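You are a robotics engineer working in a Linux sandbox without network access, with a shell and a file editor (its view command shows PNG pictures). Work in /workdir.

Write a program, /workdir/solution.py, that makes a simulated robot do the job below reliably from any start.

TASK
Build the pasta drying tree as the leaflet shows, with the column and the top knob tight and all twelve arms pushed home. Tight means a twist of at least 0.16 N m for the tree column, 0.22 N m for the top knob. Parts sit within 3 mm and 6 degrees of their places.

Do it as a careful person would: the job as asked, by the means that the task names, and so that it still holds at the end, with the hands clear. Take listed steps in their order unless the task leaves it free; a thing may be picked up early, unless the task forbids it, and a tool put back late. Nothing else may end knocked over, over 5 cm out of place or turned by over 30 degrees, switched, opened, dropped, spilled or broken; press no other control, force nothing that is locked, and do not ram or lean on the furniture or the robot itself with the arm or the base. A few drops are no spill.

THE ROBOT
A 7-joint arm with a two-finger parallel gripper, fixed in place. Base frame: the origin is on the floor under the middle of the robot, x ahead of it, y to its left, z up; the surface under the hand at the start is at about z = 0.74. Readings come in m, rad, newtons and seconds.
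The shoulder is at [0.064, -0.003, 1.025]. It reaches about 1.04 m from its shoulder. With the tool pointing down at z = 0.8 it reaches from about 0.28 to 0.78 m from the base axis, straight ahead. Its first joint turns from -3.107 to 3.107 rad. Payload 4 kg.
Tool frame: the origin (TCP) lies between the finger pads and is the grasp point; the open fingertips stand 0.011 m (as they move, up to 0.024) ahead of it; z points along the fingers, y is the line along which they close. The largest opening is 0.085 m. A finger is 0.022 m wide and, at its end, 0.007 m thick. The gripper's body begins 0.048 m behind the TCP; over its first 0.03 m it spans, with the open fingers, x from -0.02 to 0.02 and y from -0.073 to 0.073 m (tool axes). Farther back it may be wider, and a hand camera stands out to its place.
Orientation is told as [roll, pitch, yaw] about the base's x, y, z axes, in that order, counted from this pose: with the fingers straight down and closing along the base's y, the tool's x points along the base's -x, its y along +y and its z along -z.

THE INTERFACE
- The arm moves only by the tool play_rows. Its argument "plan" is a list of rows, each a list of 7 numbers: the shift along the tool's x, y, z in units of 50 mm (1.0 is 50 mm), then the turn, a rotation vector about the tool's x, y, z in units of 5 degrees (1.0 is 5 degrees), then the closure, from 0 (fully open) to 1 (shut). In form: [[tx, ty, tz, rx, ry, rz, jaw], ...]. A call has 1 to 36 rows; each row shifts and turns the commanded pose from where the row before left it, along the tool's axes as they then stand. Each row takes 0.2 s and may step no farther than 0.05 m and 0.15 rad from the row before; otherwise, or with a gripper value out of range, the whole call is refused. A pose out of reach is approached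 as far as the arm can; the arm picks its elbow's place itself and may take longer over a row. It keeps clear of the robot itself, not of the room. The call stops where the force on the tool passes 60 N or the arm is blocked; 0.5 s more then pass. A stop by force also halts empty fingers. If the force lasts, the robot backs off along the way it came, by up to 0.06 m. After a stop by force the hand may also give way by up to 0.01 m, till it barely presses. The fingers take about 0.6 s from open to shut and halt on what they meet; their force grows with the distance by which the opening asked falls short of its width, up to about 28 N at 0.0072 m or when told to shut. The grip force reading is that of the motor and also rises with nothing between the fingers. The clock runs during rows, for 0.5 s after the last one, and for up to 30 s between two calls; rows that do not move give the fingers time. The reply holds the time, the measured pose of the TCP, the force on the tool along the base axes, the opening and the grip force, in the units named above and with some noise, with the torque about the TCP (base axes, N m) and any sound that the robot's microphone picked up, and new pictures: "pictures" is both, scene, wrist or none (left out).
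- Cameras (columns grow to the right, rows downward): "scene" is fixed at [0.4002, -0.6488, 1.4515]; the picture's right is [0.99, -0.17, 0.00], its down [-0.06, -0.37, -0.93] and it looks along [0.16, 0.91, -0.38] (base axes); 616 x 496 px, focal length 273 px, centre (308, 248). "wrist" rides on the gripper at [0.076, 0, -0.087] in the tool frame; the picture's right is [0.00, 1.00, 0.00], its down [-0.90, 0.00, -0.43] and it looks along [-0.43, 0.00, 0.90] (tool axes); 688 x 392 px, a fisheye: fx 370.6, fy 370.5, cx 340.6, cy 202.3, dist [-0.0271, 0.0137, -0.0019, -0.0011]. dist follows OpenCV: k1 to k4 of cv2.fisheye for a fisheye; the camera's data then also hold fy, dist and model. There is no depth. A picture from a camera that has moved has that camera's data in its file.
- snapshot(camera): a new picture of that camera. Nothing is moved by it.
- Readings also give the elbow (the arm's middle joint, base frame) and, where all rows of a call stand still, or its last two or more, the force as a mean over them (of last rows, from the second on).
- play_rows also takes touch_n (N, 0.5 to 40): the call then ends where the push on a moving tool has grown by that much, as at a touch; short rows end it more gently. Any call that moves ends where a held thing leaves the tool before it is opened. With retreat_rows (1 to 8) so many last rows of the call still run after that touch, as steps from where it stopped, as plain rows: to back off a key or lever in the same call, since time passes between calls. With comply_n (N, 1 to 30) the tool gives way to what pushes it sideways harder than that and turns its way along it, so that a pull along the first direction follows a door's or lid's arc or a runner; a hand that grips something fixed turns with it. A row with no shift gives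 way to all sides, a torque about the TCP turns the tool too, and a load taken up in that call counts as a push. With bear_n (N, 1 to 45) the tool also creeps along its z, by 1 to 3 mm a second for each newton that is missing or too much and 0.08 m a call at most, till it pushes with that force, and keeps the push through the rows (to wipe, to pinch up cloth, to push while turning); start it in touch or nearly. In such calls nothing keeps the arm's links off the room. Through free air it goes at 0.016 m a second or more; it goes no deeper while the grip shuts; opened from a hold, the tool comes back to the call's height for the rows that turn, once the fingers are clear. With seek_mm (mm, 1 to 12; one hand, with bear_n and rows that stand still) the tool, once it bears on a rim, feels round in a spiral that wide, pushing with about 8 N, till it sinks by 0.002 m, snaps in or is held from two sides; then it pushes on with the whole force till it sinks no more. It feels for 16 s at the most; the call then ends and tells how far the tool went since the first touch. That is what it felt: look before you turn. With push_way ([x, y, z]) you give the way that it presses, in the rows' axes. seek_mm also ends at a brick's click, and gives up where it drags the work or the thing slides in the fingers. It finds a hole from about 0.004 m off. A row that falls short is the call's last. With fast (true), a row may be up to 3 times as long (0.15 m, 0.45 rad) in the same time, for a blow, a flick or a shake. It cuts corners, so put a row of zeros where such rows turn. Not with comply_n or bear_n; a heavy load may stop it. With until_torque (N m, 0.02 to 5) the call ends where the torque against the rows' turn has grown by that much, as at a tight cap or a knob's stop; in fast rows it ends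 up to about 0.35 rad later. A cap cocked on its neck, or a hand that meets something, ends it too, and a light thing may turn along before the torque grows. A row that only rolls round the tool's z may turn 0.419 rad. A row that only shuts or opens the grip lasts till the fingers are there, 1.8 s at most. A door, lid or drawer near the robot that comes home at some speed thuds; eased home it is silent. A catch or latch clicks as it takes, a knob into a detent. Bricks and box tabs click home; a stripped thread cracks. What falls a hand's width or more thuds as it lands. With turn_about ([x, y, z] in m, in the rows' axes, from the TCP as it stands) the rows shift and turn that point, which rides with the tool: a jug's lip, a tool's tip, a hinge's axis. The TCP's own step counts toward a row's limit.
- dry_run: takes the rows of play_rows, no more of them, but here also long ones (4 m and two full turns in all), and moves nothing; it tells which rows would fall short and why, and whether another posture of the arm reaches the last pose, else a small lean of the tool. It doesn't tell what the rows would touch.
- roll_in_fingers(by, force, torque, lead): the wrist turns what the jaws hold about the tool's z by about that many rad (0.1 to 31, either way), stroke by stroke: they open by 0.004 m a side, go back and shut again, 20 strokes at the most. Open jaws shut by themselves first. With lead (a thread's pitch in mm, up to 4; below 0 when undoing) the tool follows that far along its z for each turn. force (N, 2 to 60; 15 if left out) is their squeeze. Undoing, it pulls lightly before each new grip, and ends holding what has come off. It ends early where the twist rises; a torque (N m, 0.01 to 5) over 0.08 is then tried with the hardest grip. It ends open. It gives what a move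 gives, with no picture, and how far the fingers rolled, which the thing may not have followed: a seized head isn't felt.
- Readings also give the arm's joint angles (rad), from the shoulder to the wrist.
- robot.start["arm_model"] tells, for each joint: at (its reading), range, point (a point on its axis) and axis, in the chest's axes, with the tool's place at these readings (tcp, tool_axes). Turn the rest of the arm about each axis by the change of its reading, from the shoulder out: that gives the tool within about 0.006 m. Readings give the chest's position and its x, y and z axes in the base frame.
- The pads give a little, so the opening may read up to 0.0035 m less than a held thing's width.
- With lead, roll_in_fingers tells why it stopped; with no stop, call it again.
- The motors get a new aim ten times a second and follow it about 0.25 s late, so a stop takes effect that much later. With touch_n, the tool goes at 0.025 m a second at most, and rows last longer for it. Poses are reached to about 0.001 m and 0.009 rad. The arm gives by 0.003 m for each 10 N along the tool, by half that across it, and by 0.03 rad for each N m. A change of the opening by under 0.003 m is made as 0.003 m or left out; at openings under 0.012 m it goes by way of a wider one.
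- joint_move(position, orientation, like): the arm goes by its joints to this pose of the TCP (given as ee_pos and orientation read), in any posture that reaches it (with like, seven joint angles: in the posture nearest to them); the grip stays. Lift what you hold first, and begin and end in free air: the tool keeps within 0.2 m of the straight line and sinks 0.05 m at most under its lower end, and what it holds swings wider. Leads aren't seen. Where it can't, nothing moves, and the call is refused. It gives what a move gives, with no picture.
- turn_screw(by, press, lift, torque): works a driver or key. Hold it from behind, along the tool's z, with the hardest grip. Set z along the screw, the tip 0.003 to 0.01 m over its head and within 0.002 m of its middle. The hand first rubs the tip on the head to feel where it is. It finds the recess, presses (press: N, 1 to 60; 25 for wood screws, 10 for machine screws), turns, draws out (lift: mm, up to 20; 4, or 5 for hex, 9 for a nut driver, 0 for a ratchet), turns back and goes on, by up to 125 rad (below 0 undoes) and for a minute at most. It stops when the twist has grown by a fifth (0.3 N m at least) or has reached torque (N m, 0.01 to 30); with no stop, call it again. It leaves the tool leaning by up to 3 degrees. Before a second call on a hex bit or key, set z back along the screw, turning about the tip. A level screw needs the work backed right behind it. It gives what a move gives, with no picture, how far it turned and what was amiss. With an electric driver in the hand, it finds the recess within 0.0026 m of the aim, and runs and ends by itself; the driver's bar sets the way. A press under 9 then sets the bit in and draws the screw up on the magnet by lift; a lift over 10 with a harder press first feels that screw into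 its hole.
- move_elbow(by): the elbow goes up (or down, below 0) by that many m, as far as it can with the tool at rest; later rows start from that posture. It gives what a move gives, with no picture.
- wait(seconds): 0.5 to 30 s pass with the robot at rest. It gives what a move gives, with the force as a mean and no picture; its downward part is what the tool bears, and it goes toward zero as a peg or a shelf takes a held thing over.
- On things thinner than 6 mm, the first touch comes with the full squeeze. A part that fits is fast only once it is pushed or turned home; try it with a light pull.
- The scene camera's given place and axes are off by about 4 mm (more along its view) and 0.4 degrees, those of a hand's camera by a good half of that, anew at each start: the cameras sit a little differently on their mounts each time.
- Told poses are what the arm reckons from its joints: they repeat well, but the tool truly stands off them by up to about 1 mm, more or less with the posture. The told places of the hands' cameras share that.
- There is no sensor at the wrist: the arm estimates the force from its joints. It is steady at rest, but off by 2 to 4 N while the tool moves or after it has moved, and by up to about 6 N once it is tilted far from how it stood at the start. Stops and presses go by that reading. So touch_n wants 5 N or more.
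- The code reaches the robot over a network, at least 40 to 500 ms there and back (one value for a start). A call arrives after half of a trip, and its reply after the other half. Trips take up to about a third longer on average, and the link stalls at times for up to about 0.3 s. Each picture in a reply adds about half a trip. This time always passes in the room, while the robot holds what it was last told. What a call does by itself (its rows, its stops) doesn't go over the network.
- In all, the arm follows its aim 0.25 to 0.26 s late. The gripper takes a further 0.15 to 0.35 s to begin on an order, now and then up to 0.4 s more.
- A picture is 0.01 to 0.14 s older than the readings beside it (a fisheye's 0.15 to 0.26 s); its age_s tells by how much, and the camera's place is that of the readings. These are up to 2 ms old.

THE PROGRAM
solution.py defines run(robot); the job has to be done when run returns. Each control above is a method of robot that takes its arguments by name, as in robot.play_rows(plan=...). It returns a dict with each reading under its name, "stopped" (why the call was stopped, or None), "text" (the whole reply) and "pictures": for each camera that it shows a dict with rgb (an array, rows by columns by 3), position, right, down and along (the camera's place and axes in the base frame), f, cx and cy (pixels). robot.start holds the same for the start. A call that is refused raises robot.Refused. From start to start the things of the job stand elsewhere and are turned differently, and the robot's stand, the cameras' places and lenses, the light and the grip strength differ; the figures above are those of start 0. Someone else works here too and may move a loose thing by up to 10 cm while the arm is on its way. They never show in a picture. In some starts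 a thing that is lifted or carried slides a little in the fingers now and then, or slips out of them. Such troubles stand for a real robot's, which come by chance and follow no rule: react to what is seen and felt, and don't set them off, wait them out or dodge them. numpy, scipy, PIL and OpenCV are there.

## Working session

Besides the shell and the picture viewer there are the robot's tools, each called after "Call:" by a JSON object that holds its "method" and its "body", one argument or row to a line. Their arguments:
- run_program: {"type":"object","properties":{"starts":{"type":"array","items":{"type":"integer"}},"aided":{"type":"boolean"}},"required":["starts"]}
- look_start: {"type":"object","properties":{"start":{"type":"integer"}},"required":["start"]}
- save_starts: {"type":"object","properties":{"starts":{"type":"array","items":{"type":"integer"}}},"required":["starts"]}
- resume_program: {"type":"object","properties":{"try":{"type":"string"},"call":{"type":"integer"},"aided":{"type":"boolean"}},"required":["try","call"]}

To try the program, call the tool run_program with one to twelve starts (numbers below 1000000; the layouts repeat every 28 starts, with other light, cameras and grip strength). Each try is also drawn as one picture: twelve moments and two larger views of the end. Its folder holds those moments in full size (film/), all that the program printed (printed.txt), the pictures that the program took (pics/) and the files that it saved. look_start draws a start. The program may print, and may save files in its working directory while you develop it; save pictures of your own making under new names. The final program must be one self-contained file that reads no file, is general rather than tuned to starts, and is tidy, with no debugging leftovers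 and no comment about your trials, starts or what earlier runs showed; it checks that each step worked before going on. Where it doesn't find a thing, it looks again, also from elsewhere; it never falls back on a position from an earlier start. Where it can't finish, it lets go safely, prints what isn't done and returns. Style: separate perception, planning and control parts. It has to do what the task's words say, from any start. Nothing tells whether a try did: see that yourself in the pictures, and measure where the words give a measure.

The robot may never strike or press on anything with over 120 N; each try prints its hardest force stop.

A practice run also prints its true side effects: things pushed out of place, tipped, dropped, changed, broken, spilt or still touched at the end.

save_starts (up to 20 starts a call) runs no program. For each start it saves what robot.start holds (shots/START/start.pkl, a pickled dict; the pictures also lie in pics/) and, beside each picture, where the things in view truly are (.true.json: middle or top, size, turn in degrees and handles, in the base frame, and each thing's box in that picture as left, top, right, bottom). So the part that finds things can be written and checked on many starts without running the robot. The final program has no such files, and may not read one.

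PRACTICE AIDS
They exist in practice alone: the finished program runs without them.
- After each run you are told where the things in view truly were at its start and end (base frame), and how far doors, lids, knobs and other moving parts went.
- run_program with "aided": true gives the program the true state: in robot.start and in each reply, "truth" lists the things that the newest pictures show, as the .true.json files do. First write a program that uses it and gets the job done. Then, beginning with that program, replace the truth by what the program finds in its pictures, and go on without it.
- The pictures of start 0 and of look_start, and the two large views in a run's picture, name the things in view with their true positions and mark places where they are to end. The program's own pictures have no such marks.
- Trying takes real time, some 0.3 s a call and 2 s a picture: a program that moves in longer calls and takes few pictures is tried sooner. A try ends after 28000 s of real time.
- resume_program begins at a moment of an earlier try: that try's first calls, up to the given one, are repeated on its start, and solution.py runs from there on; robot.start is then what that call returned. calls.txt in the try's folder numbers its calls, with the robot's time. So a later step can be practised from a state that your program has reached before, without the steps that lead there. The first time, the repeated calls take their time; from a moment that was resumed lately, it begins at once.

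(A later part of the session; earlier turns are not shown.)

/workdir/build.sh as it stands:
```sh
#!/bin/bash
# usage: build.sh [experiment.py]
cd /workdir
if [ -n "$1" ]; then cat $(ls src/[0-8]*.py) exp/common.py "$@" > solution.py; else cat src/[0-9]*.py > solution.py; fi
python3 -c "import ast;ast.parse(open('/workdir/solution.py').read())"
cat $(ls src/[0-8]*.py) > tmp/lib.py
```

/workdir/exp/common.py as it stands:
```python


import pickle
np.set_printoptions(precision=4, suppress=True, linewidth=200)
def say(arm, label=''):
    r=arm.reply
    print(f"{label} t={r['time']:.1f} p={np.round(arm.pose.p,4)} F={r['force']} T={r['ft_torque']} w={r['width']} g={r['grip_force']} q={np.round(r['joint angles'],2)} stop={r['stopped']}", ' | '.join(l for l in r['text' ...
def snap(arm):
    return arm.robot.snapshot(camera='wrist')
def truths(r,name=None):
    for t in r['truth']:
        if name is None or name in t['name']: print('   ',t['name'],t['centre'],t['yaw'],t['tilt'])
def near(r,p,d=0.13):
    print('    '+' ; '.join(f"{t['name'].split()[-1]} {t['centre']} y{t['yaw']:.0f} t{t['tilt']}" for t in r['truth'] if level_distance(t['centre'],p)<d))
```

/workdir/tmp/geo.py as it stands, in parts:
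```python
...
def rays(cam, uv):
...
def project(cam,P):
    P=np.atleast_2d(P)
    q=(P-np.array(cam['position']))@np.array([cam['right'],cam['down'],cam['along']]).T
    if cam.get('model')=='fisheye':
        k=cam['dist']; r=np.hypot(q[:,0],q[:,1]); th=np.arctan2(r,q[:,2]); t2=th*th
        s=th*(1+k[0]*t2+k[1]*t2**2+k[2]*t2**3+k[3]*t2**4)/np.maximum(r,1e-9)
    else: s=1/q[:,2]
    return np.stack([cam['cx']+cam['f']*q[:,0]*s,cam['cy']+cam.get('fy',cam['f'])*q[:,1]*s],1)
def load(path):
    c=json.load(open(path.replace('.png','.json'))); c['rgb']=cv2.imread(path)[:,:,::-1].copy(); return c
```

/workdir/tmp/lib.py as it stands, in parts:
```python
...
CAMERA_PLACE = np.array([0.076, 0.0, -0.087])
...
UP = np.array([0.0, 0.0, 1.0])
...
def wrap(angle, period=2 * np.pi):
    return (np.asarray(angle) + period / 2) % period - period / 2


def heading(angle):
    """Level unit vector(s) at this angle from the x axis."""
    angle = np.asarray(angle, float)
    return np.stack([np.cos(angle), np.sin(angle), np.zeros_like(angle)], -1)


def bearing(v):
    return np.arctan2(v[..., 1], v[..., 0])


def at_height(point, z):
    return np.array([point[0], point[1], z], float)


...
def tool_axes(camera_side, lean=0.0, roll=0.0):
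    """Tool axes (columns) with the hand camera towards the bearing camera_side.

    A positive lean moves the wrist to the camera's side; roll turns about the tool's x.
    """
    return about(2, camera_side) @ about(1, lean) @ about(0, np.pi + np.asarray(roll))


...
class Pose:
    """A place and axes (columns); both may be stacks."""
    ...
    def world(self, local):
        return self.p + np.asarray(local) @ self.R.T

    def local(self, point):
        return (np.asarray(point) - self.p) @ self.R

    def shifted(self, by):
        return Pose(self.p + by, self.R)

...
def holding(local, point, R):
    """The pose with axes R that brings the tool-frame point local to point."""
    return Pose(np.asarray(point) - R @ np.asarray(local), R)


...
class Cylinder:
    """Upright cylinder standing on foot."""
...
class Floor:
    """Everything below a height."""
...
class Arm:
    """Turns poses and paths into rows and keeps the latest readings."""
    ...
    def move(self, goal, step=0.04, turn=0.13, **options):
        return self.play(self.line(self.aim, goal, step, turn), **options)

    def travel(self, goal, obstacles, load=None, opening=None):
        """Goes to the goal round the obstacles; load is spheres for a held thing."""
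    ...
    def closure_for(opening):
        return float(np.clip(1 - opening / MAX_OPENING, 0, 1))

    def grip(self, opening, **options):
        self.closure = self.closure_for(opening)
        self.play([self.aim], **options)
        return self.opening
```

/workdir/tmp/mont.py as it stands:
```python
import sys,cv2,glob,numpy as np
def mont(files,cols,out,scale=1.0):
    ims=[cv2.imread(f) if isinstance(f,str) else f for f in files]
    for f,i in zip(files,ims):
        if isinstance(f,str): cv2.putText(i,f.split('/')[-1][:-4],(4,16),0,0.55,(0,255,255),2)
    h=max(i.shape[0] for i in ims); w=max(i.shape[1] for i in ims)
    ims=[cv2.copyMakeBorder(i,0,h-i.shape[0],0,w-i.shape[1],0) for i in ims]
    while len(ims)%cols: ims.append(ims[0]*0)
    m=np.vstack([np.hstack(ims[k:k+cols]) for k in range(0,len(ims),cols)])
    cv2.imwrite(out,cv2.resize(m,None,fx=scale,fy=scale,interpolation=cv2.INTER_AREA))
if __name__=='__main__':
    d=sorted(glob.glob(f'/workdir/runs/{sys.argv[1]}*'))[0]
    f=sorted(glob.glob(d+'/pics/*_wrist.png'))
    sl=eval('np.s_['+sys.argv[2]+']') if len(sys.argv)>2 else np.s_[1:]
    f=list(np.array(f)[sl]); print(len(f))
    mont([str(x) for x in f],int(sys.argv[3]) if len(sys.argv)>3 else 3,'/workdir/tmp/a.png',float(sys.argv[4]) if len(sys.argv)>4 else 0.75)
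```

```bash
cd /workdir && tail -2 runs/019*/calls.txt; cat > exp/e9.py <<'EOF'
def run(robot):
    arm=Arm(robot); arm.closure=arm.closure_for(0.04)
    rod=np.array([0.4370,0.2903,0.764])
    obst=[Floor(0.745),Cylinder(rod,0.02,0.28)]
    b=bearing(arm.pose.R[:,0])
    arm.move(arm.aim.shifted(0.07*heading(b)+0.03*UP))
    z=0.884
    items=[('hub',(0.243,0.311),140,-175+90*0,15),('sp',(0.328,0.202),-70,0,None),('hub',(0.112,0.498),175,165,45),('sp',(0.596,-0.042),-100,0,None),('hub',(0.081,0.689),180,69,75),('sp',(0.805,-0.027),-125,0,None)]
    for kind,xy,side,yaw,want in items:
        lean=0.75; h=0.028 if kind=='hub' else 0.02
        side=np.radians(side); R=tool_axes(side,lean)
        foot=np.array([*xy,0.74]); g=Pose(foot+0.0265*UP+0.005*heading(side),R); local=g.local(foot)
        arm.travel(g.shifted(0.06*UP),obst,opening=0.08 if kind=='hub' else 0.05)
        arm.move(g); arm.grip(0); say(arm,kind+' grip'); local=arm.pose.local(foot)
        arm.move(g.shifted(0.06*UP)); snap(arm)
        goal=np.radians(130) if side>0 else np.radians(-52)
        if want is not None: goal=goal+wrap(side+np.radians(want-yaw)-goal,np.pi/2)
        R=tool_axes(goal,lean)
        arm.travel(holding(local,at_height(rod,1.07),R),obst,load=np.array([[0,0,0.005,0.035]])); snap(arm)
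        for d in [(0,0),(2,0),(-2,0),(0,2),(0,-2),(2,2),(-2,-2),(2,-2),(-2,2)]:
            p=rod+np.array([*d,0])*1e-3
            arm.move(holding(local,at_height(p,1.049),R))
            if not arm.move(holding(local,at_height(p,1.03),R),step=0.003,touch_n=6): break
            print('miss',d)
            arm.move(holding(local,at_height(p,1.049),R))
        if z+0.008<1.03: arm.move(holding(local,at_height(rod,z+0.008),R),step=0.02)
        arm.move(holding(local,at_height(rod,z-0.006),R),step=0.003,touch_n=8); print('seat',arm.pose.world(local),arm.reply['stopped'] is not None)
        arm.grip(0.075 if kind=='hub' else 0.045); snap(arm)
        arm.move(arm.aim.shifted(0.06*heading(goal)+0.02*UP)); near(snap(arm),rod,0.05)
        z+=h
        obst=[Floor(0.745),Cylinder(rod,0.02,0.28),Cylinder(rod,0.03,z-0.764)]
    knob=np.array([0.6735,0.005,0.765])
    R=tool_axes(np.radians(-90),0.9)
    arm.travel(holding(CAMERA_PLACE,knob+0.13*heading(np.radians(-90))+0.035*UP,R),obst,opening=0.085); snap(arm)
    R=tool_axes(np.radians(-60))
    arm.travel(Pose(knob+0.07*UP,R),obst,opening=0.06); snap(arm)
EOF
./build.sh exp/e9.py
```

```text
76 357.7 s play_rows
77 357.9 s snapshot
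```

Call:
{"method": "resume_program", "body": {
  "try": "019_start0",
  "call": 77,
  "aided": true
}}

```text
start 0: the program crashed; ended at 506 s after 88 calls; force stops 0; side effects: sk hub1 is still touched; picture: runs/020_start0/film.png
truly, at the start (base frame, m): marble base middle [0.437, 0.291, 0.759], turned -39.0 degrees; arm hub middle [0.112, 0.498, 0.754], turned 165.0 degrees; tree spacer middle [0.328, 0.202, 0.75], turned -157.0 degrees; drying arm middle [0.196, 0.773, 0.746], turned 34.0 degrees; drying arm middle [0.04, 0.619, 0.746], turned 134.0 degrees; drying arm middle [0.247, 0.595, 0.762], turned 52.0 degrees; drying arm middle [0.364, 0.478, 0.746], turned -126.0 degrees; arm hub middle [0.081, 0.689, 0.754], turned 69.0 degrees; tree spacer middle [0.805, -0.027, 0.75], turned 43.0 degrees; drying arm middle [0.435, 0.631, 0.746], turned 144.0 degrees; drying arm middle [0.349, 0.516, 0.762], turned 52.0 degrees; drying arm middle [0.59, 0.312, 0.746], turned -111.0 degrees; drying arm middle [0.792, 0.03, 0.746], turned 48.0 degrees; arm hub middle [0.243, 0.311, 0.754], turned -175.0 degrees; tree spacer middle [0.596, -0.042, 0.75], turned 105.0 degrees; drying arm middle [0.698, 0.174, 0.762], turned 46.0 degrees
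truly, at the end (base frame, m): marble base middle [0.437, 0.291, 0.759], turned -39.0 degrees; arm hub middle [0.436, 0.291, 0.946], turned 135.0 degrees; tree spacer middle [0.437, 0.291, 0.922], turned -139.0 degrees; drying arm middle [0.196, 0.773, 0.746], turned 34.0 degrees; drying arm middle [0.04, 0.619, 0.746], turned 134.0 degrees; drying arm middle [0.247, 0.595, 0.762], turned 52.0 degrees; drying arm middle [0.364, 0.478, 0.746], turned -126.0 degrees; arm hub middle [0.081, 0.687, 0.814], turned 67.0 degrees; tree spacer middle [0.805, -0.027, 0.75], turned 43.0 degrees; drying arm middle [0.435, 0.631, 0.746], turned 144.0 degrees; drying arm middle [0.349, 0.516, 0.762], turned 52.0 degrees; drying arm middle [0.59, 0.312, 0.746], turned -111.0 degrees; drying arm middle [0.792, 0.03, 0.746], turned 48.0 degrees; arm hub middle [0.437, 0.29, 0.898], turned 170.0 degrees; tree spacer middle [0.437, 0.29, 0.97], turned 152.0 degrees; drying arm middle [0.698, 0.174, 0.762], turned 46.0 degrees
hub grip t=364.2 p=[0.2401 0.3135 0.7659] F=[3.0, -0.1, 2.3] T=[0.05, 0.65, 0.2] w=0.0561 g=27.7 q=[ 1.33  0.94 -0.3   1.84  0.87  1.18  0.18] stop=None 
miss (0, 0)
miss (2, 0)
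miss (-2, 0)
seat [0.4366 0.2909 0.8839] True
    base [0.437, 0.291, 0.759] y-39 t0 ; hub [0.437, 0.29, 0.898] y-164 t0
sp grip t=404.1 p=[0.3288 0.1981 0.7666] F=[-2.0, -0.4, 1.4] T=[-0.29, -0.32, -0.11] w=0.0275 g=27.2 q=[ 0.12  0.84  0.16  2.22 -1.2   0.89 -0.06] stop=None 
seat [0.437  0.2909 0.9114] True
    base [0.437, 0.291, 0.759] y-39 t0 ; spacer [0.437, 0.291, 0.922] y-139 t0 ; hub [0.437, 0.29, 0.898] y170 t0
hub grip t=432.7 p=[0.1065 0.4989 0.7684] F=[2.7, 0.4, 1.6] T=[-0.05, 0.69, 0.15] w=0.0571 g=27.8 q=[ 1.69  1.04 -0.32  1.49  1.    1.28  0.51] stop=None 
seat [0.437  0.2908 0.9322] True
    base [0.437, 0.291, 0.759] y-39 t0 ; hub [0.436, 0.291, 0.946] y135 t0 ; spacer [0.437, 0.291, 0.922] y-139 t0 ; hub [0.437, 0.29, 0.898] y170 t0
sp grip t=462.7 p=[ 0.5948 -0.0474  0.7665] F=[-1.3, 2.0, 0.5] T=[-0.33, -0.16, -0.13] w=0.0275 g=27.4 q=[-0.24  1.07  0.43  1.44 -1.12  1.34 -0.56] stop=None 
miss (0, 0)
miss (2, 0)
miss (-2, 0)
seat [0.4367 0.2908 0.96  ] True
    base [0.437, 0.291, 0.759] y-39 t0 ; hub [0.436, 0.291, 0.946] y135 t0 ; spacer [0.437, 0.291, 0.922] y-139 t0 ; hub [0.437, 0.29, 0.898] y170 t0 ; spacer [0.437, 0.29, 0.97] y152 t0
hub grip t=503.9 p=[0.0773 0.6874 0.7643] F=[4.1, 0.5, 1.8] T=[-0.19, 0.77, 0.32] w=0.0561 g=27.6 q=[1.85 1.42 0.02 0.47 0.7  1.52 1.16] stop=None 
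Traceback (most recent call last):
  File "solution.py", line 491, in run
    arm.travel(holding(local,at_height(rod,1.07),R),obst,load=np.array([[0,0,0.005,0.035]])); snap(arm)
    ~~~~~~~~~~^^^^^^^^^^^^^^^^^^^^^^^^^^^^^^^^^^^^^^^^^^^^^^^^^^^^^^^^^^^^^^^^^^^^^^^^^^^^^^
  File "solution.py", line 415, in travel
    raise Trouble("a pose is out of reach")
<run_path>.Trouble: a pose is out of reach
```

```bash
cd /workdir && python3 tmp/mont.py 020 "1:13" 3 0.9; cat runs/020*/calls.txt | sed -n 78,125p | tr '\n' ';'
```

```text
12
78 359.2 s play_rows;79 361.2 s play_rows;80 362.4 s play_rows;81 364.2 s play_rows;82 365.4 s play_rows;83 365.6 s snapshot;84 369.7 s play_rows;85 370.0 s snapshot;86 371.1 s play_rows;87 372.9 s play_rows;88 373.9 s play_rows;89 374.8 s play_rows;90 376.4 s play_rows;91 377.4 s play_rows;92 378.3 s play_rows;93 380.0 s play_rows;94 380.9 s play_rows;95 381.9 s play_rows;96 384.0 s play_rows;97 386.3 s play_rows;98 388.3 s play_rows;99 389.8 s play_rows;100 390.1 s snapshot;101 391.4 s play_rows;102 391.7 s snapshot;103 400.0 s play_rows;104 401.6 s play_rows;105 402.8 s play_rows;106 404.1 s play_rows;107 405.3 s play_rows;108 405.5 s snapshot;109 409.1 s play_rows;110 409.3 s snapshot;111 410.4 s play_rows;112 412.5 s play_rows;113 414.5 s play_rows;114 416.4 s play_rows;115 417.8 s play_rows;116 418.1 s snapshot;117 419.4 s play_rows;118 419.7 s snapshot;119 427.9 s play_rows;120 429.5 s play_rows;121 430.7 s play_rows;122 432.7 s play_rows;123 434.1 s play_rows;124 434.3 s snapshot;125 438.5 s play_rows;
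```

View /workdir/tmp/a.png

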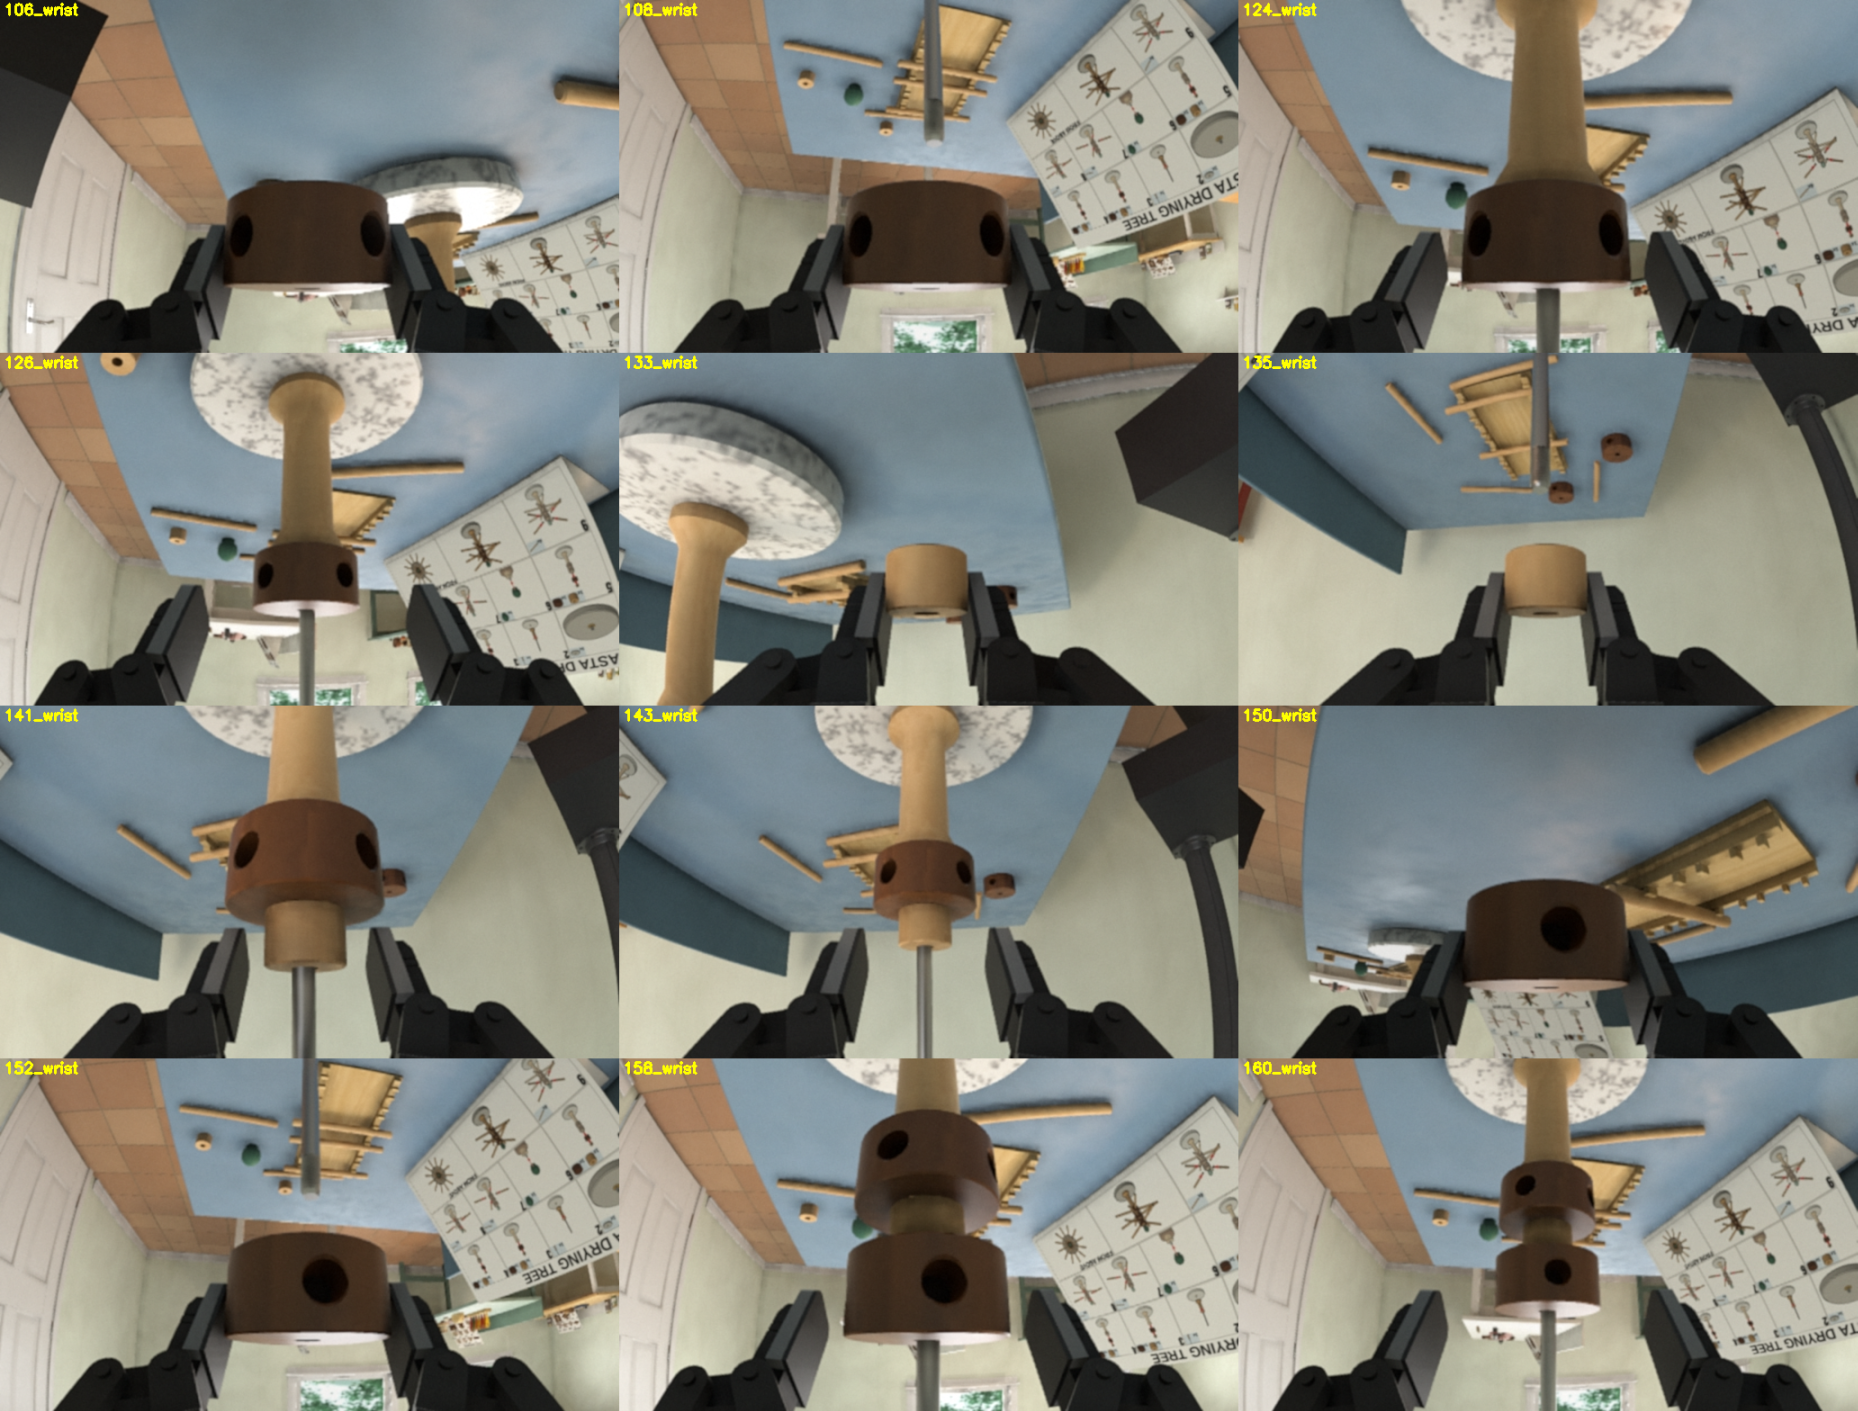

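```bash
cd /workdir && cat > exp/e10.py <<'EOF'
def run(robot):
    arm=Arm(robot); arm.closure=arm.closure_for(0.075)
    rod=np.array([0.4370,0.2903,0.764])
    for k in range(6):
        robot.wait(seconds=4); near(snap(arm),rod,0.05)
    obst=[Floor(0.745),Cylinder(rod,0.02,0.28),Cylinder(rod,0.03,0.15)]
    z=0.912
    items=[('sp',(0.328,0.202),-70,0,None)]
    def see(l):
        print(l,end=' '); near(robot.snapshot(camera='scene'),rod,0.05)
    for kind,xy,side,yaw,want in items:
        lean=0.75; h=0.028 if kind=='hub' else 0.02
        side=np.radians(side); R=tool_axes(side,lean)
        foot=np.array([*xy,0.74]); g=Pose(foot+0.0265*UP+0.005*heading(side),R); local=g.local(foot)
        arm.travel(g.shifted(0.06*UP),obst,opening=0.08 if kind=='hub' else 0.05); see('travel')
        arm.move(g); arm.grip(0); local=arm.pose.local(foot); see('grip')
        arm.move(g.shifted(0.06*UP))
        goal=np.radians(130) if side>0 else np.radians(-52)
        R=tool_axes(goal,lean)
        arm.travel(holding(local,at_height(rod,1.07),R),obst,load=np.array([[0,0,0.005,0.035]])); see('over')
        for d in [(0,0),(2,0),(-2,0),(0,2),(0,-2),(2,2),(-2,-2),(2,-2),(-2,2)]:
            p=rod+np.array([*d,0])*1e-3
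            arm.move(holding(local,at_height(p,1.049),R))
            if not arm.move(holding(local,at_height(p,1.03),R),step=0.003,touch_n=6): break
            print('miss',d)
            arm.move(holding(local,at_height(p,1.049),R))
        see('on')
        if z+0.008<1.03: arm.move(holding(local,at_height(rod,z+0.008),R),step=0.02)
        see('low')
        arm.move(holding(local,at_height(rod,z-0.006),R),step=0.003,touch_n=8); see('seat')
        arm.grip(0.075 if kind=='hub' else 0.045); see('open')
EOF
./build.sh exp/e10.py
```

```text
(no output)
```

Call:
{"method": "resume_program", "body": {
  "try": "020_start0",
  "call": 102,
  "aided": true
}}

```text
start 0: the program ran to its end; ended at 462 s after 39 calls; force stops 0; side effects: none; picture: runs/021_start0/film.png
truly, at the start (base frame, m): marble base middle [0.437, 0.291, 0.759], turned -39.0 degrees; arm hub middle [0.112, 0.498, 0.754], turned 165.0 degrees; tree spacer middle [0.328, 0.202, 0.75], turned -157.0 degrees; drying arm middle [0.196, 0.773, 0.746], turned 34.0 degrees; drying arm middle [0.04, 0.619, 0.746], turned 134.0 degrees; drying arm middle [0.247, 0.595, 0.762], turned 52.0 degrees; drying arm middle [0.364, 0.478, 0.746], turned -126.0 degrees; arm hub middle [0.081, 0.689, 0.754], turned 69.0 degrees; tree spacer middle [0.805, -0.027, 0.75], turned 43.0 degrees; drying arm middle [0.435, 0.631, 0.746], turned 144.0 degrees; drying arm middle [0.349, 0.516, 0.762], turned 52.0 degrees; drying arm middle [0.59, 0.312, 0.746], turned -111.0 degrees; drying arm middle [0.792, 0.03, 0.746], turned 48.0 degrees; arm hub middle [0.243, 0.311, 0.754], turned -175.0 degrees; tree spacer middle [0.596, -0.042, 0.75], turned 105.0 degrees; drying arm middle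 [0.698, 0.174, 0.762], turned 46.0 degrees
truly, at the end (base frame, m): marble base middle [0.437, 0.291, 0.759], turned -39.0 degrees; arm hub middle [0.112, 0.498, 0.754], turned 165.0 degrees; tree spacer middle [0.437, 0.29, 0.922], turned -140.0 degrees; drying arm middle [0.196, 0.773, 0.746], turned 34.0 degrees; drying arm middle [0.04, 0.619, 0.746], turned 134.0 degrees; drying arm middle [0.247, 0.595, 0.762], turned 52.0 degrees; drying arm middle [0.364, 0.478, 0.746], turned -126.0 degrees; arm hub middle [0.081, 0.689, 0.754], turned 69.0 degrees; tree spacer middle [0.805, -0.027, 0.75], turned 43.0 degrees; drying arm middle [0.435, 0.631, 0.746], turned 144.0 degrees; drying arm middle [0.349, 0.516, 0.762], turned 52.0 degrees; drying arm middle [0.59, 0.312, 0.746], turned -111.0 degrees; drying arm middle [0.792, 0.03, 0.746], turned 48.0 degrees; arm hub middle [0.437, 0.291, 0.898], turned -164.0 degrees; tree spacer middle [0.596, -0.042, 0.75], turned 105.0 degrees; drying arm middle [0.698, 0.174, 0.762], turned 46.0 degrees
    base [0.437, 0.291, 0.759] y-39 t0 ; hub [0.437, 0.29, 0.898] y-164 t0
    base [0.437, 0.291, 0.759] y-39 t0 ; hub [0.437, 0.29, 0.898] y-164 t0
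    base [0.437, 0.291, 0.759] y-39 t0 ; hub [0.437, 0.29, 0.898] y-164 t0
    base [0.437, 0.291, 0.759] y-39 t0 ; hub [0.437, 0.29, 0.898] y-164 t0
    base [0.437, 0.291, 0.759] y-39 t0 ; hub [0.437, 0.29, 0.898] y-164 t0
    base [0.437, 0.291, 0.759] y-39 t0 ; hub [0.437, 0.29, 0.898] y-164 t0
travel     base [0.437, 0.291, 0.759] y-39 t0 ; hub [0.437, 0.29, 0.898] y-164 t0
grip     base [0.437, 0.291, 0.759] y-39 t0 ; hub [0.437, 0.29, 0.898] y-164 t0
over     base [0.437, 0.291, 0.759] y-39 t0 ; spacer [0.437, 0.289, 1.079] y-139 t0 ; hub [0.437, 0.29, 0.898] y-164 t0
miss (0, 0)
miss (2, 0)
miss (-2, 0)
on     base [0.437, 0.291, 0.759] y-39 t0 ; spacer [0.436, 0.291, 1.04] y-139 t0 ; hub [0.437, 0.29, 0.898] y-164 t0
low     base [0.437, 0.291, 0.759] y-39 t0 ; spacer [0.437, 0.29, 0.929] y-139 t0 ; hub [0.437, 0.29, 0.898] y-164 t0
seat     base [0.437, 0.291, 0.759] y-39 t0 ; spacer [0.437, 0.29, 0.922] y-139 t0 ; hub [0.437, 0.29, 0.898] y-164 t0
open     base [0.437, 0.291, 0.759] y-39 t0 ; spacer [0.437, 0.29, 0.922] y-140 t0 ; hub [0.437, 0.291, 0.898] y-164 t0
```

```bash
cd /workdir && cat > exp/e11.py <<'EOF'
def run(robot):
    arm=Arm(robot); arm.closure=1.0
    rod=np.array([0.4370,0.2903,0.764])
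    def see(l):
        print(l,end=' '); near(robot.snapshot(camera='scene'),rod,0.05)
    see('start')
    top=arm.pose
    for k in range(5):
        arm.move(top.shifted(-0.014*UP),step=0.003,touch_n=8); see('seat')
        arm.grip(0.045); see('open'); robot.wait(seconds=3); see('wait')
        arm.grip(0); arm.move(top)
EOF
./build.sh exp/e11.py
```

```text
(no output)
```

Call:
{"method": "resume_program", "body": {
  "try": "020_start0",
  "call": 113,
  "aided": true
}}

```text
start 0: the program ran to its end; ended at 469 s after 41 calls; force stops 0; side effects: sk spacer0 is still touched; picture: runs/022_start0/film.png
truly, at the start (base frame, m): marble base middle [0.437, 0.291, 0.759], turned -39.0 degrees; arm hub middle [0.112, 0.498, 0.754], turned 165.0 degrees; tree spacer middle [0.328, 0.202, 0.75], turned -157.0 degrees; drying arm middle [0.196, 0.773, 0.746], turned 34.0 degrees; drying arm middle [0.04, 0.619, 0.746], turned 134.0 degrees; drying arm middle [0.247, 0.595, 0.762], turned 52.0 degrees; drying arm middle [0.364, 0.478, 0.746], turned -126.0 degrees; arm hub middle [0.081, 0.689, 0.754], turned 69.0 degrees; tree spacer middle [0.805, -0.027, 0.75], turned 43.0 degrees; drying arm middle [0.435, 0.631, 0.746], turned 144.0 degrees; drying arm middle [0.349, 0.516, 0.762], turned 52.0 degrees; drying arm middle [0.59, 0.312, 0.746], turned -111.0 degrees; drying arm middle [0.792, 0.03, 0.746], turned 48.0 degrees; arm hub middle [0.243, 0.311, 0.754], turned -175.0 degrees; tree spacer middle [0.596, -0.042, 0.75], turned 105.0 degrees; drying arm middle [0.698, 0.174, 0.762], turned 46.0 degrees
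truly, at the end (base frame, m): marble base middle [0.437, 0.291, 0.759], turned -39.0 degrees; arm hub middle [0.112, 0.498, 0.754], turned 165.0 degrees; tree spacer middle [0.437, 0.29, 0.93], turned -135.0 degrees; drying arm middle [0.196, 0.773, 0.746], turned 34.0 degrees; drying arm middle [0.04, 0.619, 0.746], turned 134.0 degrees; drying arm middle [0.247, 0.595, 0.762], turned 52.0 degrees; drying arm middle [0.364, 0.478, 0.746], turned -126.0 degrees; arm hub middle [0.081, 0.689, 0.754], turned 69.0 degrees; tree spacer middle [0.805, -0.027, 0.75], turned 43.0 degrees; drying arm middle [0.435, 0.631, 0.746], turned 144.0 degrees; drying arm middle [0.349, 0.516, 0.762], turned 52.0 degrees; drying arm middle [0.59, 0.312, 0.746], turned -111.0 degrees; drying arm middle [0.792, 0.03, 0.746], turned 48.0 degrees; arm hub middle [0.437, 0.29, 0.898], turned -164.0 degrees; tree spacer middle [0.596, -0.042, 0.75], turned 105.0 degrees; drying arm middle [0.698, 0.174, 0.762], turned 46.0 degrees
start     base [0.437, 0.291, 0.759] y-39 t0 ; spacer [0.437, 0.29, 0.93] y-139 t0 ; hub [0.437, 0.291, 0.898] y-164 t0
seat     base [0.437, 0.291, 0.759] y-39 t0 ; spacer [0.437, 0.29, 0.922] y-139 t0 ; hub [0.437, 0.291, 0.898] y-164 t0
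open     base [0.437, 0.291, 0.759] y-39 t0 ; spacer [0.437, 0.29, 0.922] y-140 t0 ; hub [0.437, 0.291, 0.898] y-164 t0
wait     base [0.437, 0.291, 0.759] y-39 t0 ; spacer [0.437, 0.29, 0.922] y-140 t0 ; hub [0.437, 0.291, 0.898] y-164 t0
seat     base [0.437, 0.291, 0.759] y-39 t0 ; spacer [0.437, 0.291, 0.922] y-140 t0 ; hub [0.437, 0.29, 0.898] y-164 t0
open     base [0.437, 0.291, 0.759] y-39 t0 ; spacer [0.437, 0.291, 0.922] y-140 t0 ; hub [0.437, 0.29, 0.898] y-164 t0
wait     base [0.437, 0.291, 0.759] y-39 t0 ; spacer [0.437, 0.291, 0.922] y-140 t0 ; hub [0.437, 0.29, 0.898] y-164 t0
seat     base [0.437, 0.291, 0.759] y-39 t0 ; spacer [0.437, 0.291, 0.922] y-140 t0 ; hub [0.437, 0.29, 0.898] y-164 t0
open     base [0.437, 0.291, 0.759] y-39 t0 ; spacer [0.437, 0.291, 0.922] y-139 t0 ; hub [0.437, 0.29, 0.898] y-164 t0
wait     base [0.437, 0.291, 0.759] y-39 t0 ; spacer [0.437, 0.291, 0.922] y-139 t0 ; hub [0.437, 0.29, 0.898] y-164 t0
seat     base [0.437, 0.291, 0.759] y-39 t0 ; spacer [0.437, 0.291, 0.922] y-138 t0 ; hub [0.437, 0.29, 0.898] y-164 t0
open     base [0.437, 0.291, 0.759] y-39 t0 ; spacer [0.437, 0.291, 0.922] y-138 t0 ; hub [0.437, 0.29, 0.898] y-164 t0
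wait     base [0.437, 0.291, 0.759] y-39 t0 ; spacer [0.437, 0.291, 0.922] y-138 t0 ; hub [0.437, 0.29, 0.898] y-164 t0
seat     base [0.437, 0.291, 0.759] y-39 t0 ; spacer [0.437, 0.29, 0.922] y-135 t0 ; hub [0.437, 0.29, 0.898] y-164 t0
open     base [0.437, 0.291, 0.759] y-39 t0 ; spacer [0.437, 0.29, 0.922] y-136 t0 ; hub [0.437, 0.29, 0.898] y-164 t0
wait     base [0.437, 0.291, 0.759] y-39 t0 ; spacer [0.437, 0.29, 0.922] y-136 t0 ; hub [0.437, 0.29, 0.898] y-164 t0
```

```bash
cd /workdir && cat > exp/e12.py <<'EOF'
def run(robot):
    arm=Arm(robot); arm.closure=1.0
    rod=np.array([0.4370,0.2903,0.764])
    def see(l):
        print(l,end=' '); near(robot.snapshot(camera='scene'),rod,0.05)
    say(arm); near(robot.start,rod,0.05)
    see('start')
    arm.grip(0.045); see('open'); robot.wait(seconds=3); see('wait')
EOF
./build.sh exp/e12.py
```

```text
(no output)
```

Call:
{"method": "resume_program", "body": {
  "try": "020_start0",
  "call": 114,
  "aided": true
}}

```text
start 0: the program ran to its end; ended at 423 s after 5 calls; force stops 0; side effects: none; picture: runs/023_start0/film.png
truly, at the start (base frame, m): marble base middle [0.437, 0.291, 0.759], turned -39.0 degrees; arm hub middle [0.112, 0.498, 0.754], turned 165.0 degrees; tree spacer middle [0.328, 0.202, 0.75], turned -157.0 degrees; drying arm middle [0.196, 0.773, 0.746], turned 34.0 degrees; drying arm middle [0.04, 0.619, 0.746], turned 134.0 degrees; drying arm middle [0.247, 0.595, 0.762], turned 52.0 degrees; drying arm middle [0.364, 0.478, 0.746], turned -126.0 degrees; arm hub middle [0.081, 0.689, 0.754], turned 69.0 degrees; tree spacer middle [0.805, -0.027, 0.75], turned 43.0 degrees; drying arm middle [0.435, 0.631, 0.746], turned 144.0 degrees; drying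 arm middle [0.349, 0.516, 0.762], turned 52.0 degrees; drying arm middle [0.59, 0.312, 0.746], turned -111.0 degrees; drying arm middle [0.792, 0.03, 0.746], turned 48.0 degrees; arm hub middle [0.243, 0.311, 0.754], turned -175.0 degrees; tree spacer middle [0.596, -0.042, 0.75], turned 105.0 degrees; drying arm middle [0.698, 0.174, 0.762], turned 46.0 degrees
truly, at the end (base frame, m): marble base middle [0.437, 0.291, 0.759], turned -39.0 degrees; arm hub middle [0.112, 0.498, 0.754], turned 165.0 degrees; tree spacer middle [0.437, 0.291, 0.922], turned -138.0 degrees; drying arm middle [0.196, 0.773, 0.746], turned 34.0 degrees; drying arm middle [0.04, 0.619, 0.746], turned 134.0 degrees; drying arm middle [0.247, 0.595, 0.762], turned 52.0 degrees; drying arm middle [0.364, 0.478, 0.746], turned -126.0 degrees; arm hub middle [0.081, 0.689, 0.754], turned 69.0 degrees; tree spacer middle [0.805, -0.027, 0.75], turned 43.0 degrees; drying arm middle [0.435, 0.631, 0.746], turned 144.0 degrees; drying arm middle [0.349, 0.516, 0.762], turned 52.0 degrees; drying arm middle [0.59, 0.312, 0.746], turned -111.0 degrees; drying arm middle [0.792, 0.03, 0.746], turned 48.0 degrees; arm hub middle [0.437, 0.29, 0.898], turned 170.0 degrees; tree spacer middle [0.596, -0.042, 0.75], turned 105.0 degrees; drying arm middle [0.698, 0.174, 0.762], turned 46.0 degrees
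 t=416.4 p=[0.4392 0.2876 0.9382] F=[-0.8, 3.2, 1.6] T=[-0.42, -0.23, 0.06] w=0.0275 g=27.9 q=[ 0.32  0.69  0.14  1.51 -0.75  1.41 -0.8 ] stop=stopped in row 5: the force on the tool changed by as much as was asked; the commanded pose now lies on the row's line, as far along as the tool got stopped in row 5: the force on the tool changed by as much as was asked; the commanded pose now lies on the row's line, as far along as the tool got
    base [0.437, 0.291, 0.759] y-39 t0 ; spacer [0.437, 0.29, 0.924] y-136 t1 ; hub [0.437, 0.29, 0.898] y170 t0
start     base [0.437, 0.291, 0.759] y-39 t0 ; spacer [0.437, 0.29, 0.925] y-136 t1 ; hub [0.437, 0.29, 0.898] y170 t0
open     base [0.437, 0.291, 0.759] y-39 t0 ; spacer [0.437, 0.291, 0.922] y-138 t0 ; hub [0.437, 0.29, 0.898] y170 t0
wait     base [0.437, 0.291, 0.759] y-39 t0 ; spacer [0.437, 0.291, 0.922] y-138 t0 ; hub [0.437, 0.29, 0.898] y170 t0
```

```bash
cd /workdir && tail -2 runs/020*/calls.txt; cat > exp/e13.py <<'EOF'
def run(robot):
    arm=Arm(robot); arm.closure=1.0
    rod=np.array([0.4370,0.2906,0.764])
    obst=[Floor(0.745),Cylinder(rod,0.02,0.28),Cylinder(rod,0.03,0.22)]
    z=0.98
    items=[('hub',(0.081,0.687),180,67,75),('sp',(0.805,-0.027),-125,0,None)]
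    for kind,xy,side,yaw,want in items:
        lean=0.75; h=0.028 if kind=='hub' else 0.02
        side=np.radians(side); R=tool_axes(side,lean)
        foot=np.array([*xy,0.74]); g=Pose(foot+0.0265*UP+0.005*heading(side),R); local=g.local(foot)
        if kind=='hub': local=arm.pose.local(foot+0.06*UP)
        else:
            arm.travel(g.shifted(0.06*UP),obst,opening=0.08 if kind=='hub' else 0.05)
            arm.move(g); arm.grip(0); say(arm,kind+' grip'); local=arm.pose.local(foot)
            arm.move(g.shifted(0.06*UP)); snap(arm)
        goal=np.radians(160) if side>0 else np.radians(-60)
        if want is not None: goal=goal+wrap(side+np.radians(want-yaw)-goal,np.pi/2)
        R=tool_axes(goal,lean)
        arm.travel(holding(local,at_height(rod,1.07),R),obst,load=np.array([[0,0,0.005,0.035]])); snap(arm)
        for d in [(0,0),(0,2),(2,0),(-2,0),(0,-2),(2,2),(-2,-2),(2,-2),(-2,2)]:
            p=rod+np.array([*d,0])*1e-3
            arm.move(holding(local,at_height(p,1.049),R))
            if not arm.move(holding(local,at_height(p,1.03),R),step=0.003,touch_n=6): break
            print('miss',d)
            arm.move(holding(local,at_height(p,1.049),R))
        arm.move(holding(local,at_height(rod,z+0.002),R),step=0.01)
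        arm.grip(0.075 if kind=='hub' else 0.045); snap(arm)
        arm.move(arm.aim.shifted(0.06*heading(goal)+0.02*UP)); near(snap(arm),rod,0.05)
        z+=h
        obst=[Floor(0.745),Cylinder(rod,0.02,0.28),Cylinder(rod,0.03,z-0.764)]
    knob=np.array([0.6735,0.005,0.765])
    R=tool_axes(np.radians(-100),0.9)
    arm.travel(holding(CAMERA_PLACE,knob+0.13*heading(np.radians(-100))+0.035*UP,R),obst,opening=0.085); snap(arm)
    R=tool_axes(np.radians(-60))
    arm.travel(Pose(knob+0.07*UP,R),obst,opening=0.06); snap(arm)
EOF
./build.sh exp/e13.py
```

```text
164 505.0 s play_rows
165 505.2 s snapshot
```

Call:
{"method": "resume_program", "body": {
  "try": "020_start0",
  "call": 165,
  "aided": true
}}

```text
start 0: the program ran to its end; ended at 556 s after 28 calls; force stops 0; side effects: none; picture: runs/024_start0/film.png
truly, at the start (base frame, m): marble base middle [0.437, 0.291, 0.759], turned -39.0 degrees; arm hub middle [0.112, 0.498, 0.754], turned 165.0 degrees; tree spacer middle [0.328, 0.202, 0.75], turned -157.0 degrees; drying arm middle [0.196, 0.773, 0.746], turned 34.0 degrees; drying arm middle [0.04, 0.619, 0.746], turned 134.0 degrees; drying arm middle [0.247, 0.595, 0.762], turned 52.0 degrees; drying arm middle [0.364, 0.478, 0.746], turned -126.0 degrees; arm hub middle [0.081, 0.689, 0.754], turned 69.0 degrees; tree spacer middle [0.805, -0.027, 0.75], turned 43.0 degrees; drying arm middle [0.435, 0.631, 0.746], turned 144.0 degrees; drying arm middle [0.349, 0.516, 0.762], turned 52.0 degrees; drying arm middle [0.59, 0.312, 0.746], turned -111.0 degrees; drying arm middle [0.792, 0.03, 0.746], turned 48.0 degrees; arm hub middle [0.243, 0.311, 0.754], turned -175.0 degrees; tree spacer middle [0.596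, -0.042, 0.75], turned 105.0 degrees; drying arm middle [0.698, 0.174, 0.762], turned 46.0 degrees
truly, at the end (base frame, m): marble base middle [0.437, 0.291, 0.759], turned -39.0 degrees; arm hub middle [0.436, 0.291, 0.946], turned 135.0 degrees; drying arm middle [0.196, 0.773, 0.746], turned 34.0 degrees; drying arm middle [0.247, 0.595, 0.762], turned 52.0 degrees; drying arm middle [0.364, 0.478, 0.746], turned -126.0 degrees; arm hub middle [0.437, 0.291, 0.994], turned 73.0 degrees; tree spacer middle [0.437, 0.291, 1.018], turned 108.0 degrees; drying arm middle [0.435, 0.631, 0.746], turned 144.0 degrees; drying arm middle [0.349, 0.516, 0.762], turned 52.0 degrees; drying arm middle [0.59, 0.312, 0.746], turned -111.0 degrees; drying arm middle [0.792, 0.03, 0.746], turned 48.0 degrees; arm hub middle [0.437, 0.29, 0.898], turned 170.0 degrees; drying arm middle [0.698, 0.174, 0.762], turned 46.0 degrees; drying arm middle [0.728, 0.145, 0.762], turned 46.0 degrees; drying arm middle [0.581, 0.037, 0.746], turned 35.0 degrees; drying arm middle [0.79, 0.084, 0.762], turned 46.0 degrees
    base [0.437, 0.291, 0.759] y-39 t0 ; hub [0.436, 0.291, 0.946] y135 t0 ; spacer [0.437, 0.291, 0.922] y-139 t0 ; hub [0.437, 0.291, 0.994] y73 t0 ; hub [0.437, 0.29, 0.898] y170 t0 ; spacer [0.437, 0.29, 0.97] y152 t0
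sp grip t=533.7 p=[ 0.802  -0.0313  0.769 ] F=[1.7, -0.3, 0.8] T=[-0.22, 0.35, 0.33] w=0.0273 g=27.7 q=[-0.15  1.24  0.45  0.97 -1.34  1.16 -1.2 ] stop=None 
    base [0.437, 0.291, 0.759] y-39 t0 ; hub [0.436, 0.291, 0.946] y135 t0 ; spacer [0.437, 0.291, 0.922] y-139 t0 ; hub [0.437, 0.291, 0.994] y73 t0 ; spacer [0.437, 0.291, 1.018] y108 t0 ; hub [0.437, 0.29, 0.898] y170 t0 ; spacer [0.437, 0.29, 0.97] y152 t0
```

```bash
cd /workdir && python3 tmp/mont.py 024 "-4:" 2 1.3; tail -1 runs/024*/calls.txt
```

```text
4
193 555.3 s snapshot
```

View /workdir/tmp/a.png

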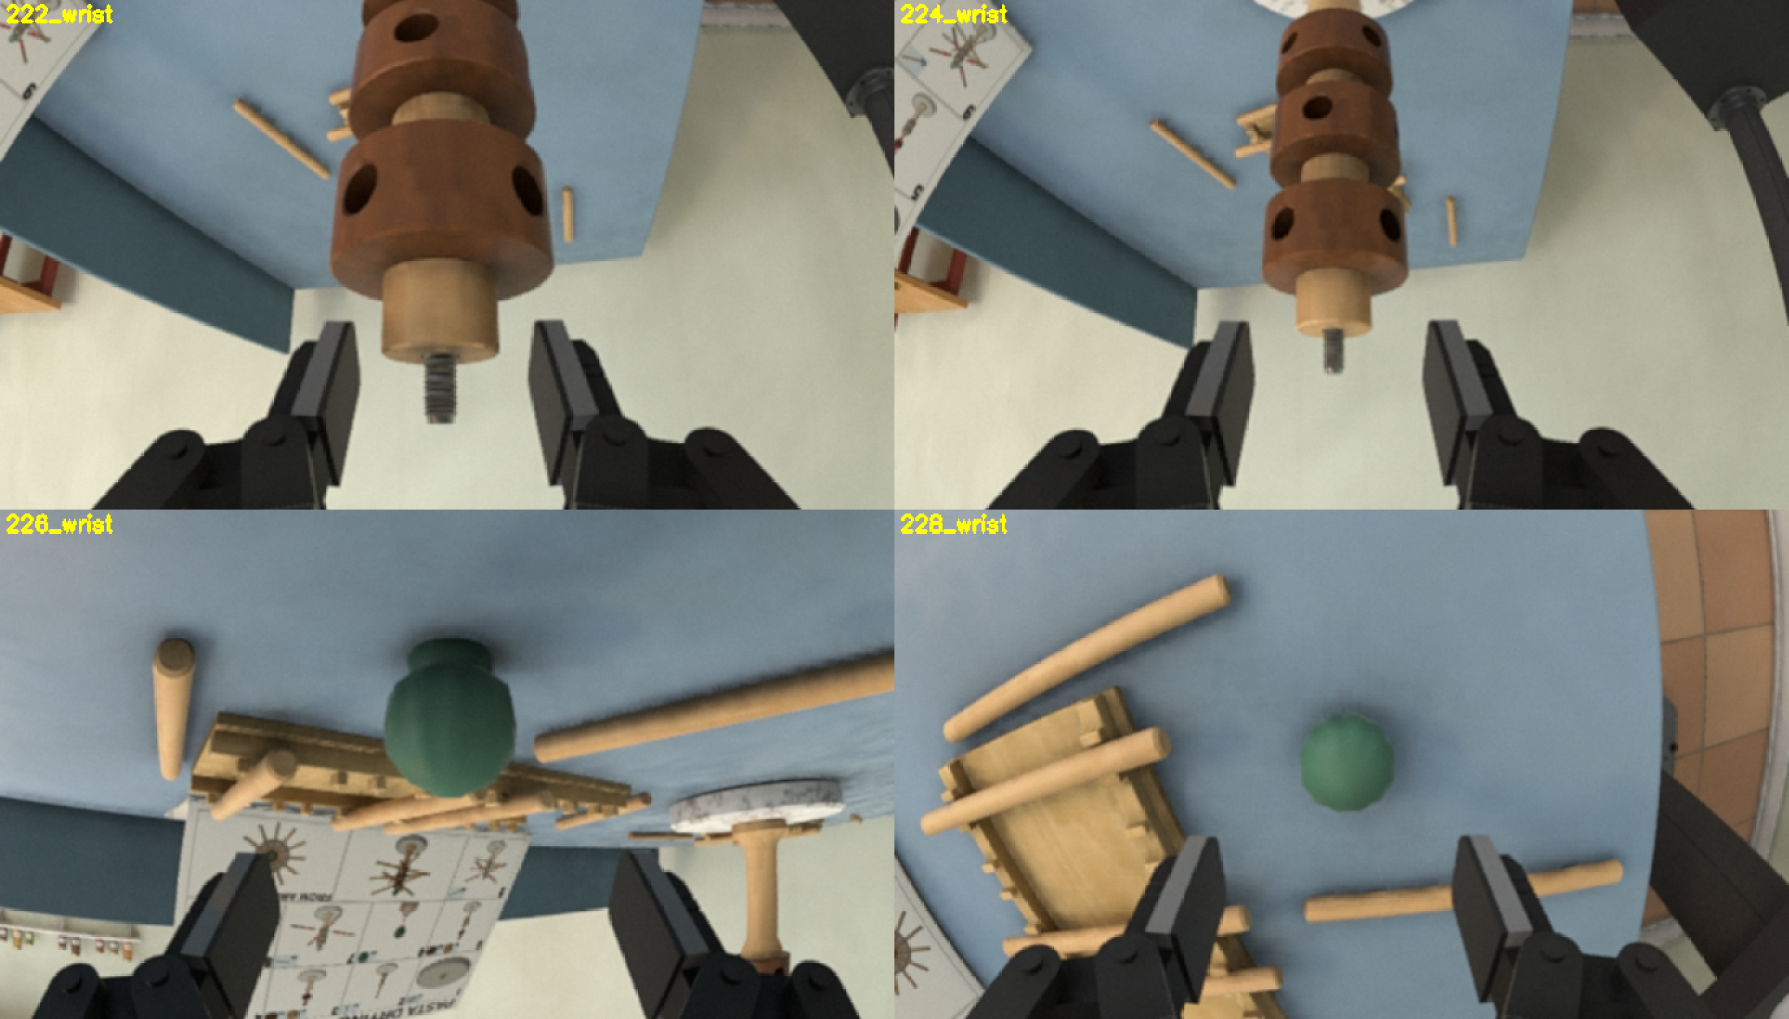

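```bash
cd /workdir && python3 -c "
import sys; sys.path.insert(0,'tmp')
from geo import *
from scipy.optimize import least_squares
R=[]
for f in ('226','228'):
    c=load(f'runs/024_start0/pics/{f}_wrist.png'); im=c['rgb'].astype(float)
    m=(im[...,1]>1.2*im[...,0])&(im[...,1]>1.03*im[...,2])
    n,l,s,ce=cv2.connectedComponentsWithStats(m.astype(np.uint8)); k=1+s[1:,4].argmax(); print(s[k],ce[k])
    ct=cv2.findContours((l==k).astype(np.uint8),0,1)[0][0][:,0].astype(float)
    if f=='226':
        print('neck',[ (v,np.ptp(ct[ct[:,1]==v,0])) for v in range(98,222,6) if (ct[:,1]==v).any()])
        c0=c; ct=ct[ct[:,1]>135]
    R.append((np.array(c['position']),rays(c,ct)))
def res(x): return np.concatenate([np.linalg.norm(np.cross(x[:3]-p,d),axis=1)-x[3] for p,d in R])
x=least_squares(res,[0.6735,0.005,0.765,0.018],loss='soft_l1',f_scale=3e-4).x; print(x, res(x).std())
print(project(c0,[[x[0],x[1],z] for z in (0.74,0.745,0.75,0.778,0.782)]), np.linalg.norm(x[:3]-c0['position']))
"
```

```text
[ 296   99  101  121 9371] [345.98826166 160.31544125]
neck [(104, np.float64(48.0)), (110, np.float64(62.0)), (116, np.float64(65.0)), (122, np.float64(63.0)), (128, np.float64(64.0)), (134, np.float64(81.0)), (140, np.float64(88.0)), (146, np.float64(92.0)), (152, np.float64(95.0)), (158, np.float64(97.0)), (164, np.float64(100.0)), (170, np.float64(99.0)), (176, np.float64(99.0)), (182, np.float64(97.0)), (188, np.float64(94.0)), (194, np.float64(85.0)), (200, np.float64(75.0)), (206, np.float64(66.0)), (212, np.float64(46.0)), (218, np.float64(21.0))]
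[ 311  156   73   77 4409] [347.44295759 194.48741211]
[0.67099721 0.00205077 0.76104454 0.01799998] 0.0003788890902945249
[[345.60291686 115.37188154]
 [345.61459053 127.26653516]
 [345.62268502 139.53055373]
 [345.58630004 214.19948649]
 [345.5679795  225.52379239]] 0.1334541356409243
```

```bash
cd /workdir && cat >> exp/common.py <<'EOF'
def heard(arm): return [l for l in arm.reply['text'].split('\n') if 'sound' in l or 'heard' in l]
EOF
cat > exp/e14.py <<'EOF'
def run(robot):
    arm=Arm(robot); arm.closure=arm.closure_for(0.06)
    rod=np.array([0.4370,0.2906,0.764])
    obst=[Floor(0.745),Cylinder(rod,0.02,0.28),Cylinder(rod,0.03,0.26)]
    foot=np.array([0.6710,0.0021,0.74]); R=arm.pose.R
    arm.move(Pose(foot+0.0275*UP,R)); snap(arm); arm.grip(0); say(arm,'grip'); local=arm.pose.local(foot); snap(arm)
    arm.move(arm.aim.shifted(0.06*UP)); snap(arm)
    R=tool_axes(np.radians(38+160))
    arm.travel(holding(local,at_height(rod,1.07),R),obst,load=np.array([[0,0,0.005,0.022]])); snap(arm); say(arm,'over')
    for d in [(0,0),(0,2),(2,0),(-2,0),(0,-2),(2,2),(-2,-2),(2,-2),(-2,2)]:
        p=rod+np.array([*d,0])*1e-3
        arm.move(holding(local,at_height(p,1.049),R))
        arm.move(holding(local,at_height(p,1.025),R),step=0.002,touch_n=6)
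        z=arm.pose.world(local)[2]
        print(d,arm.pose.world(local),arm.force)
        if z<1.0405: break
        arm.move(holding(local,at_height(p,1.049),R))
    snap(arm); say(arm)
EOF
./build.sh exp/e14.py
```

```text
(no output)
```

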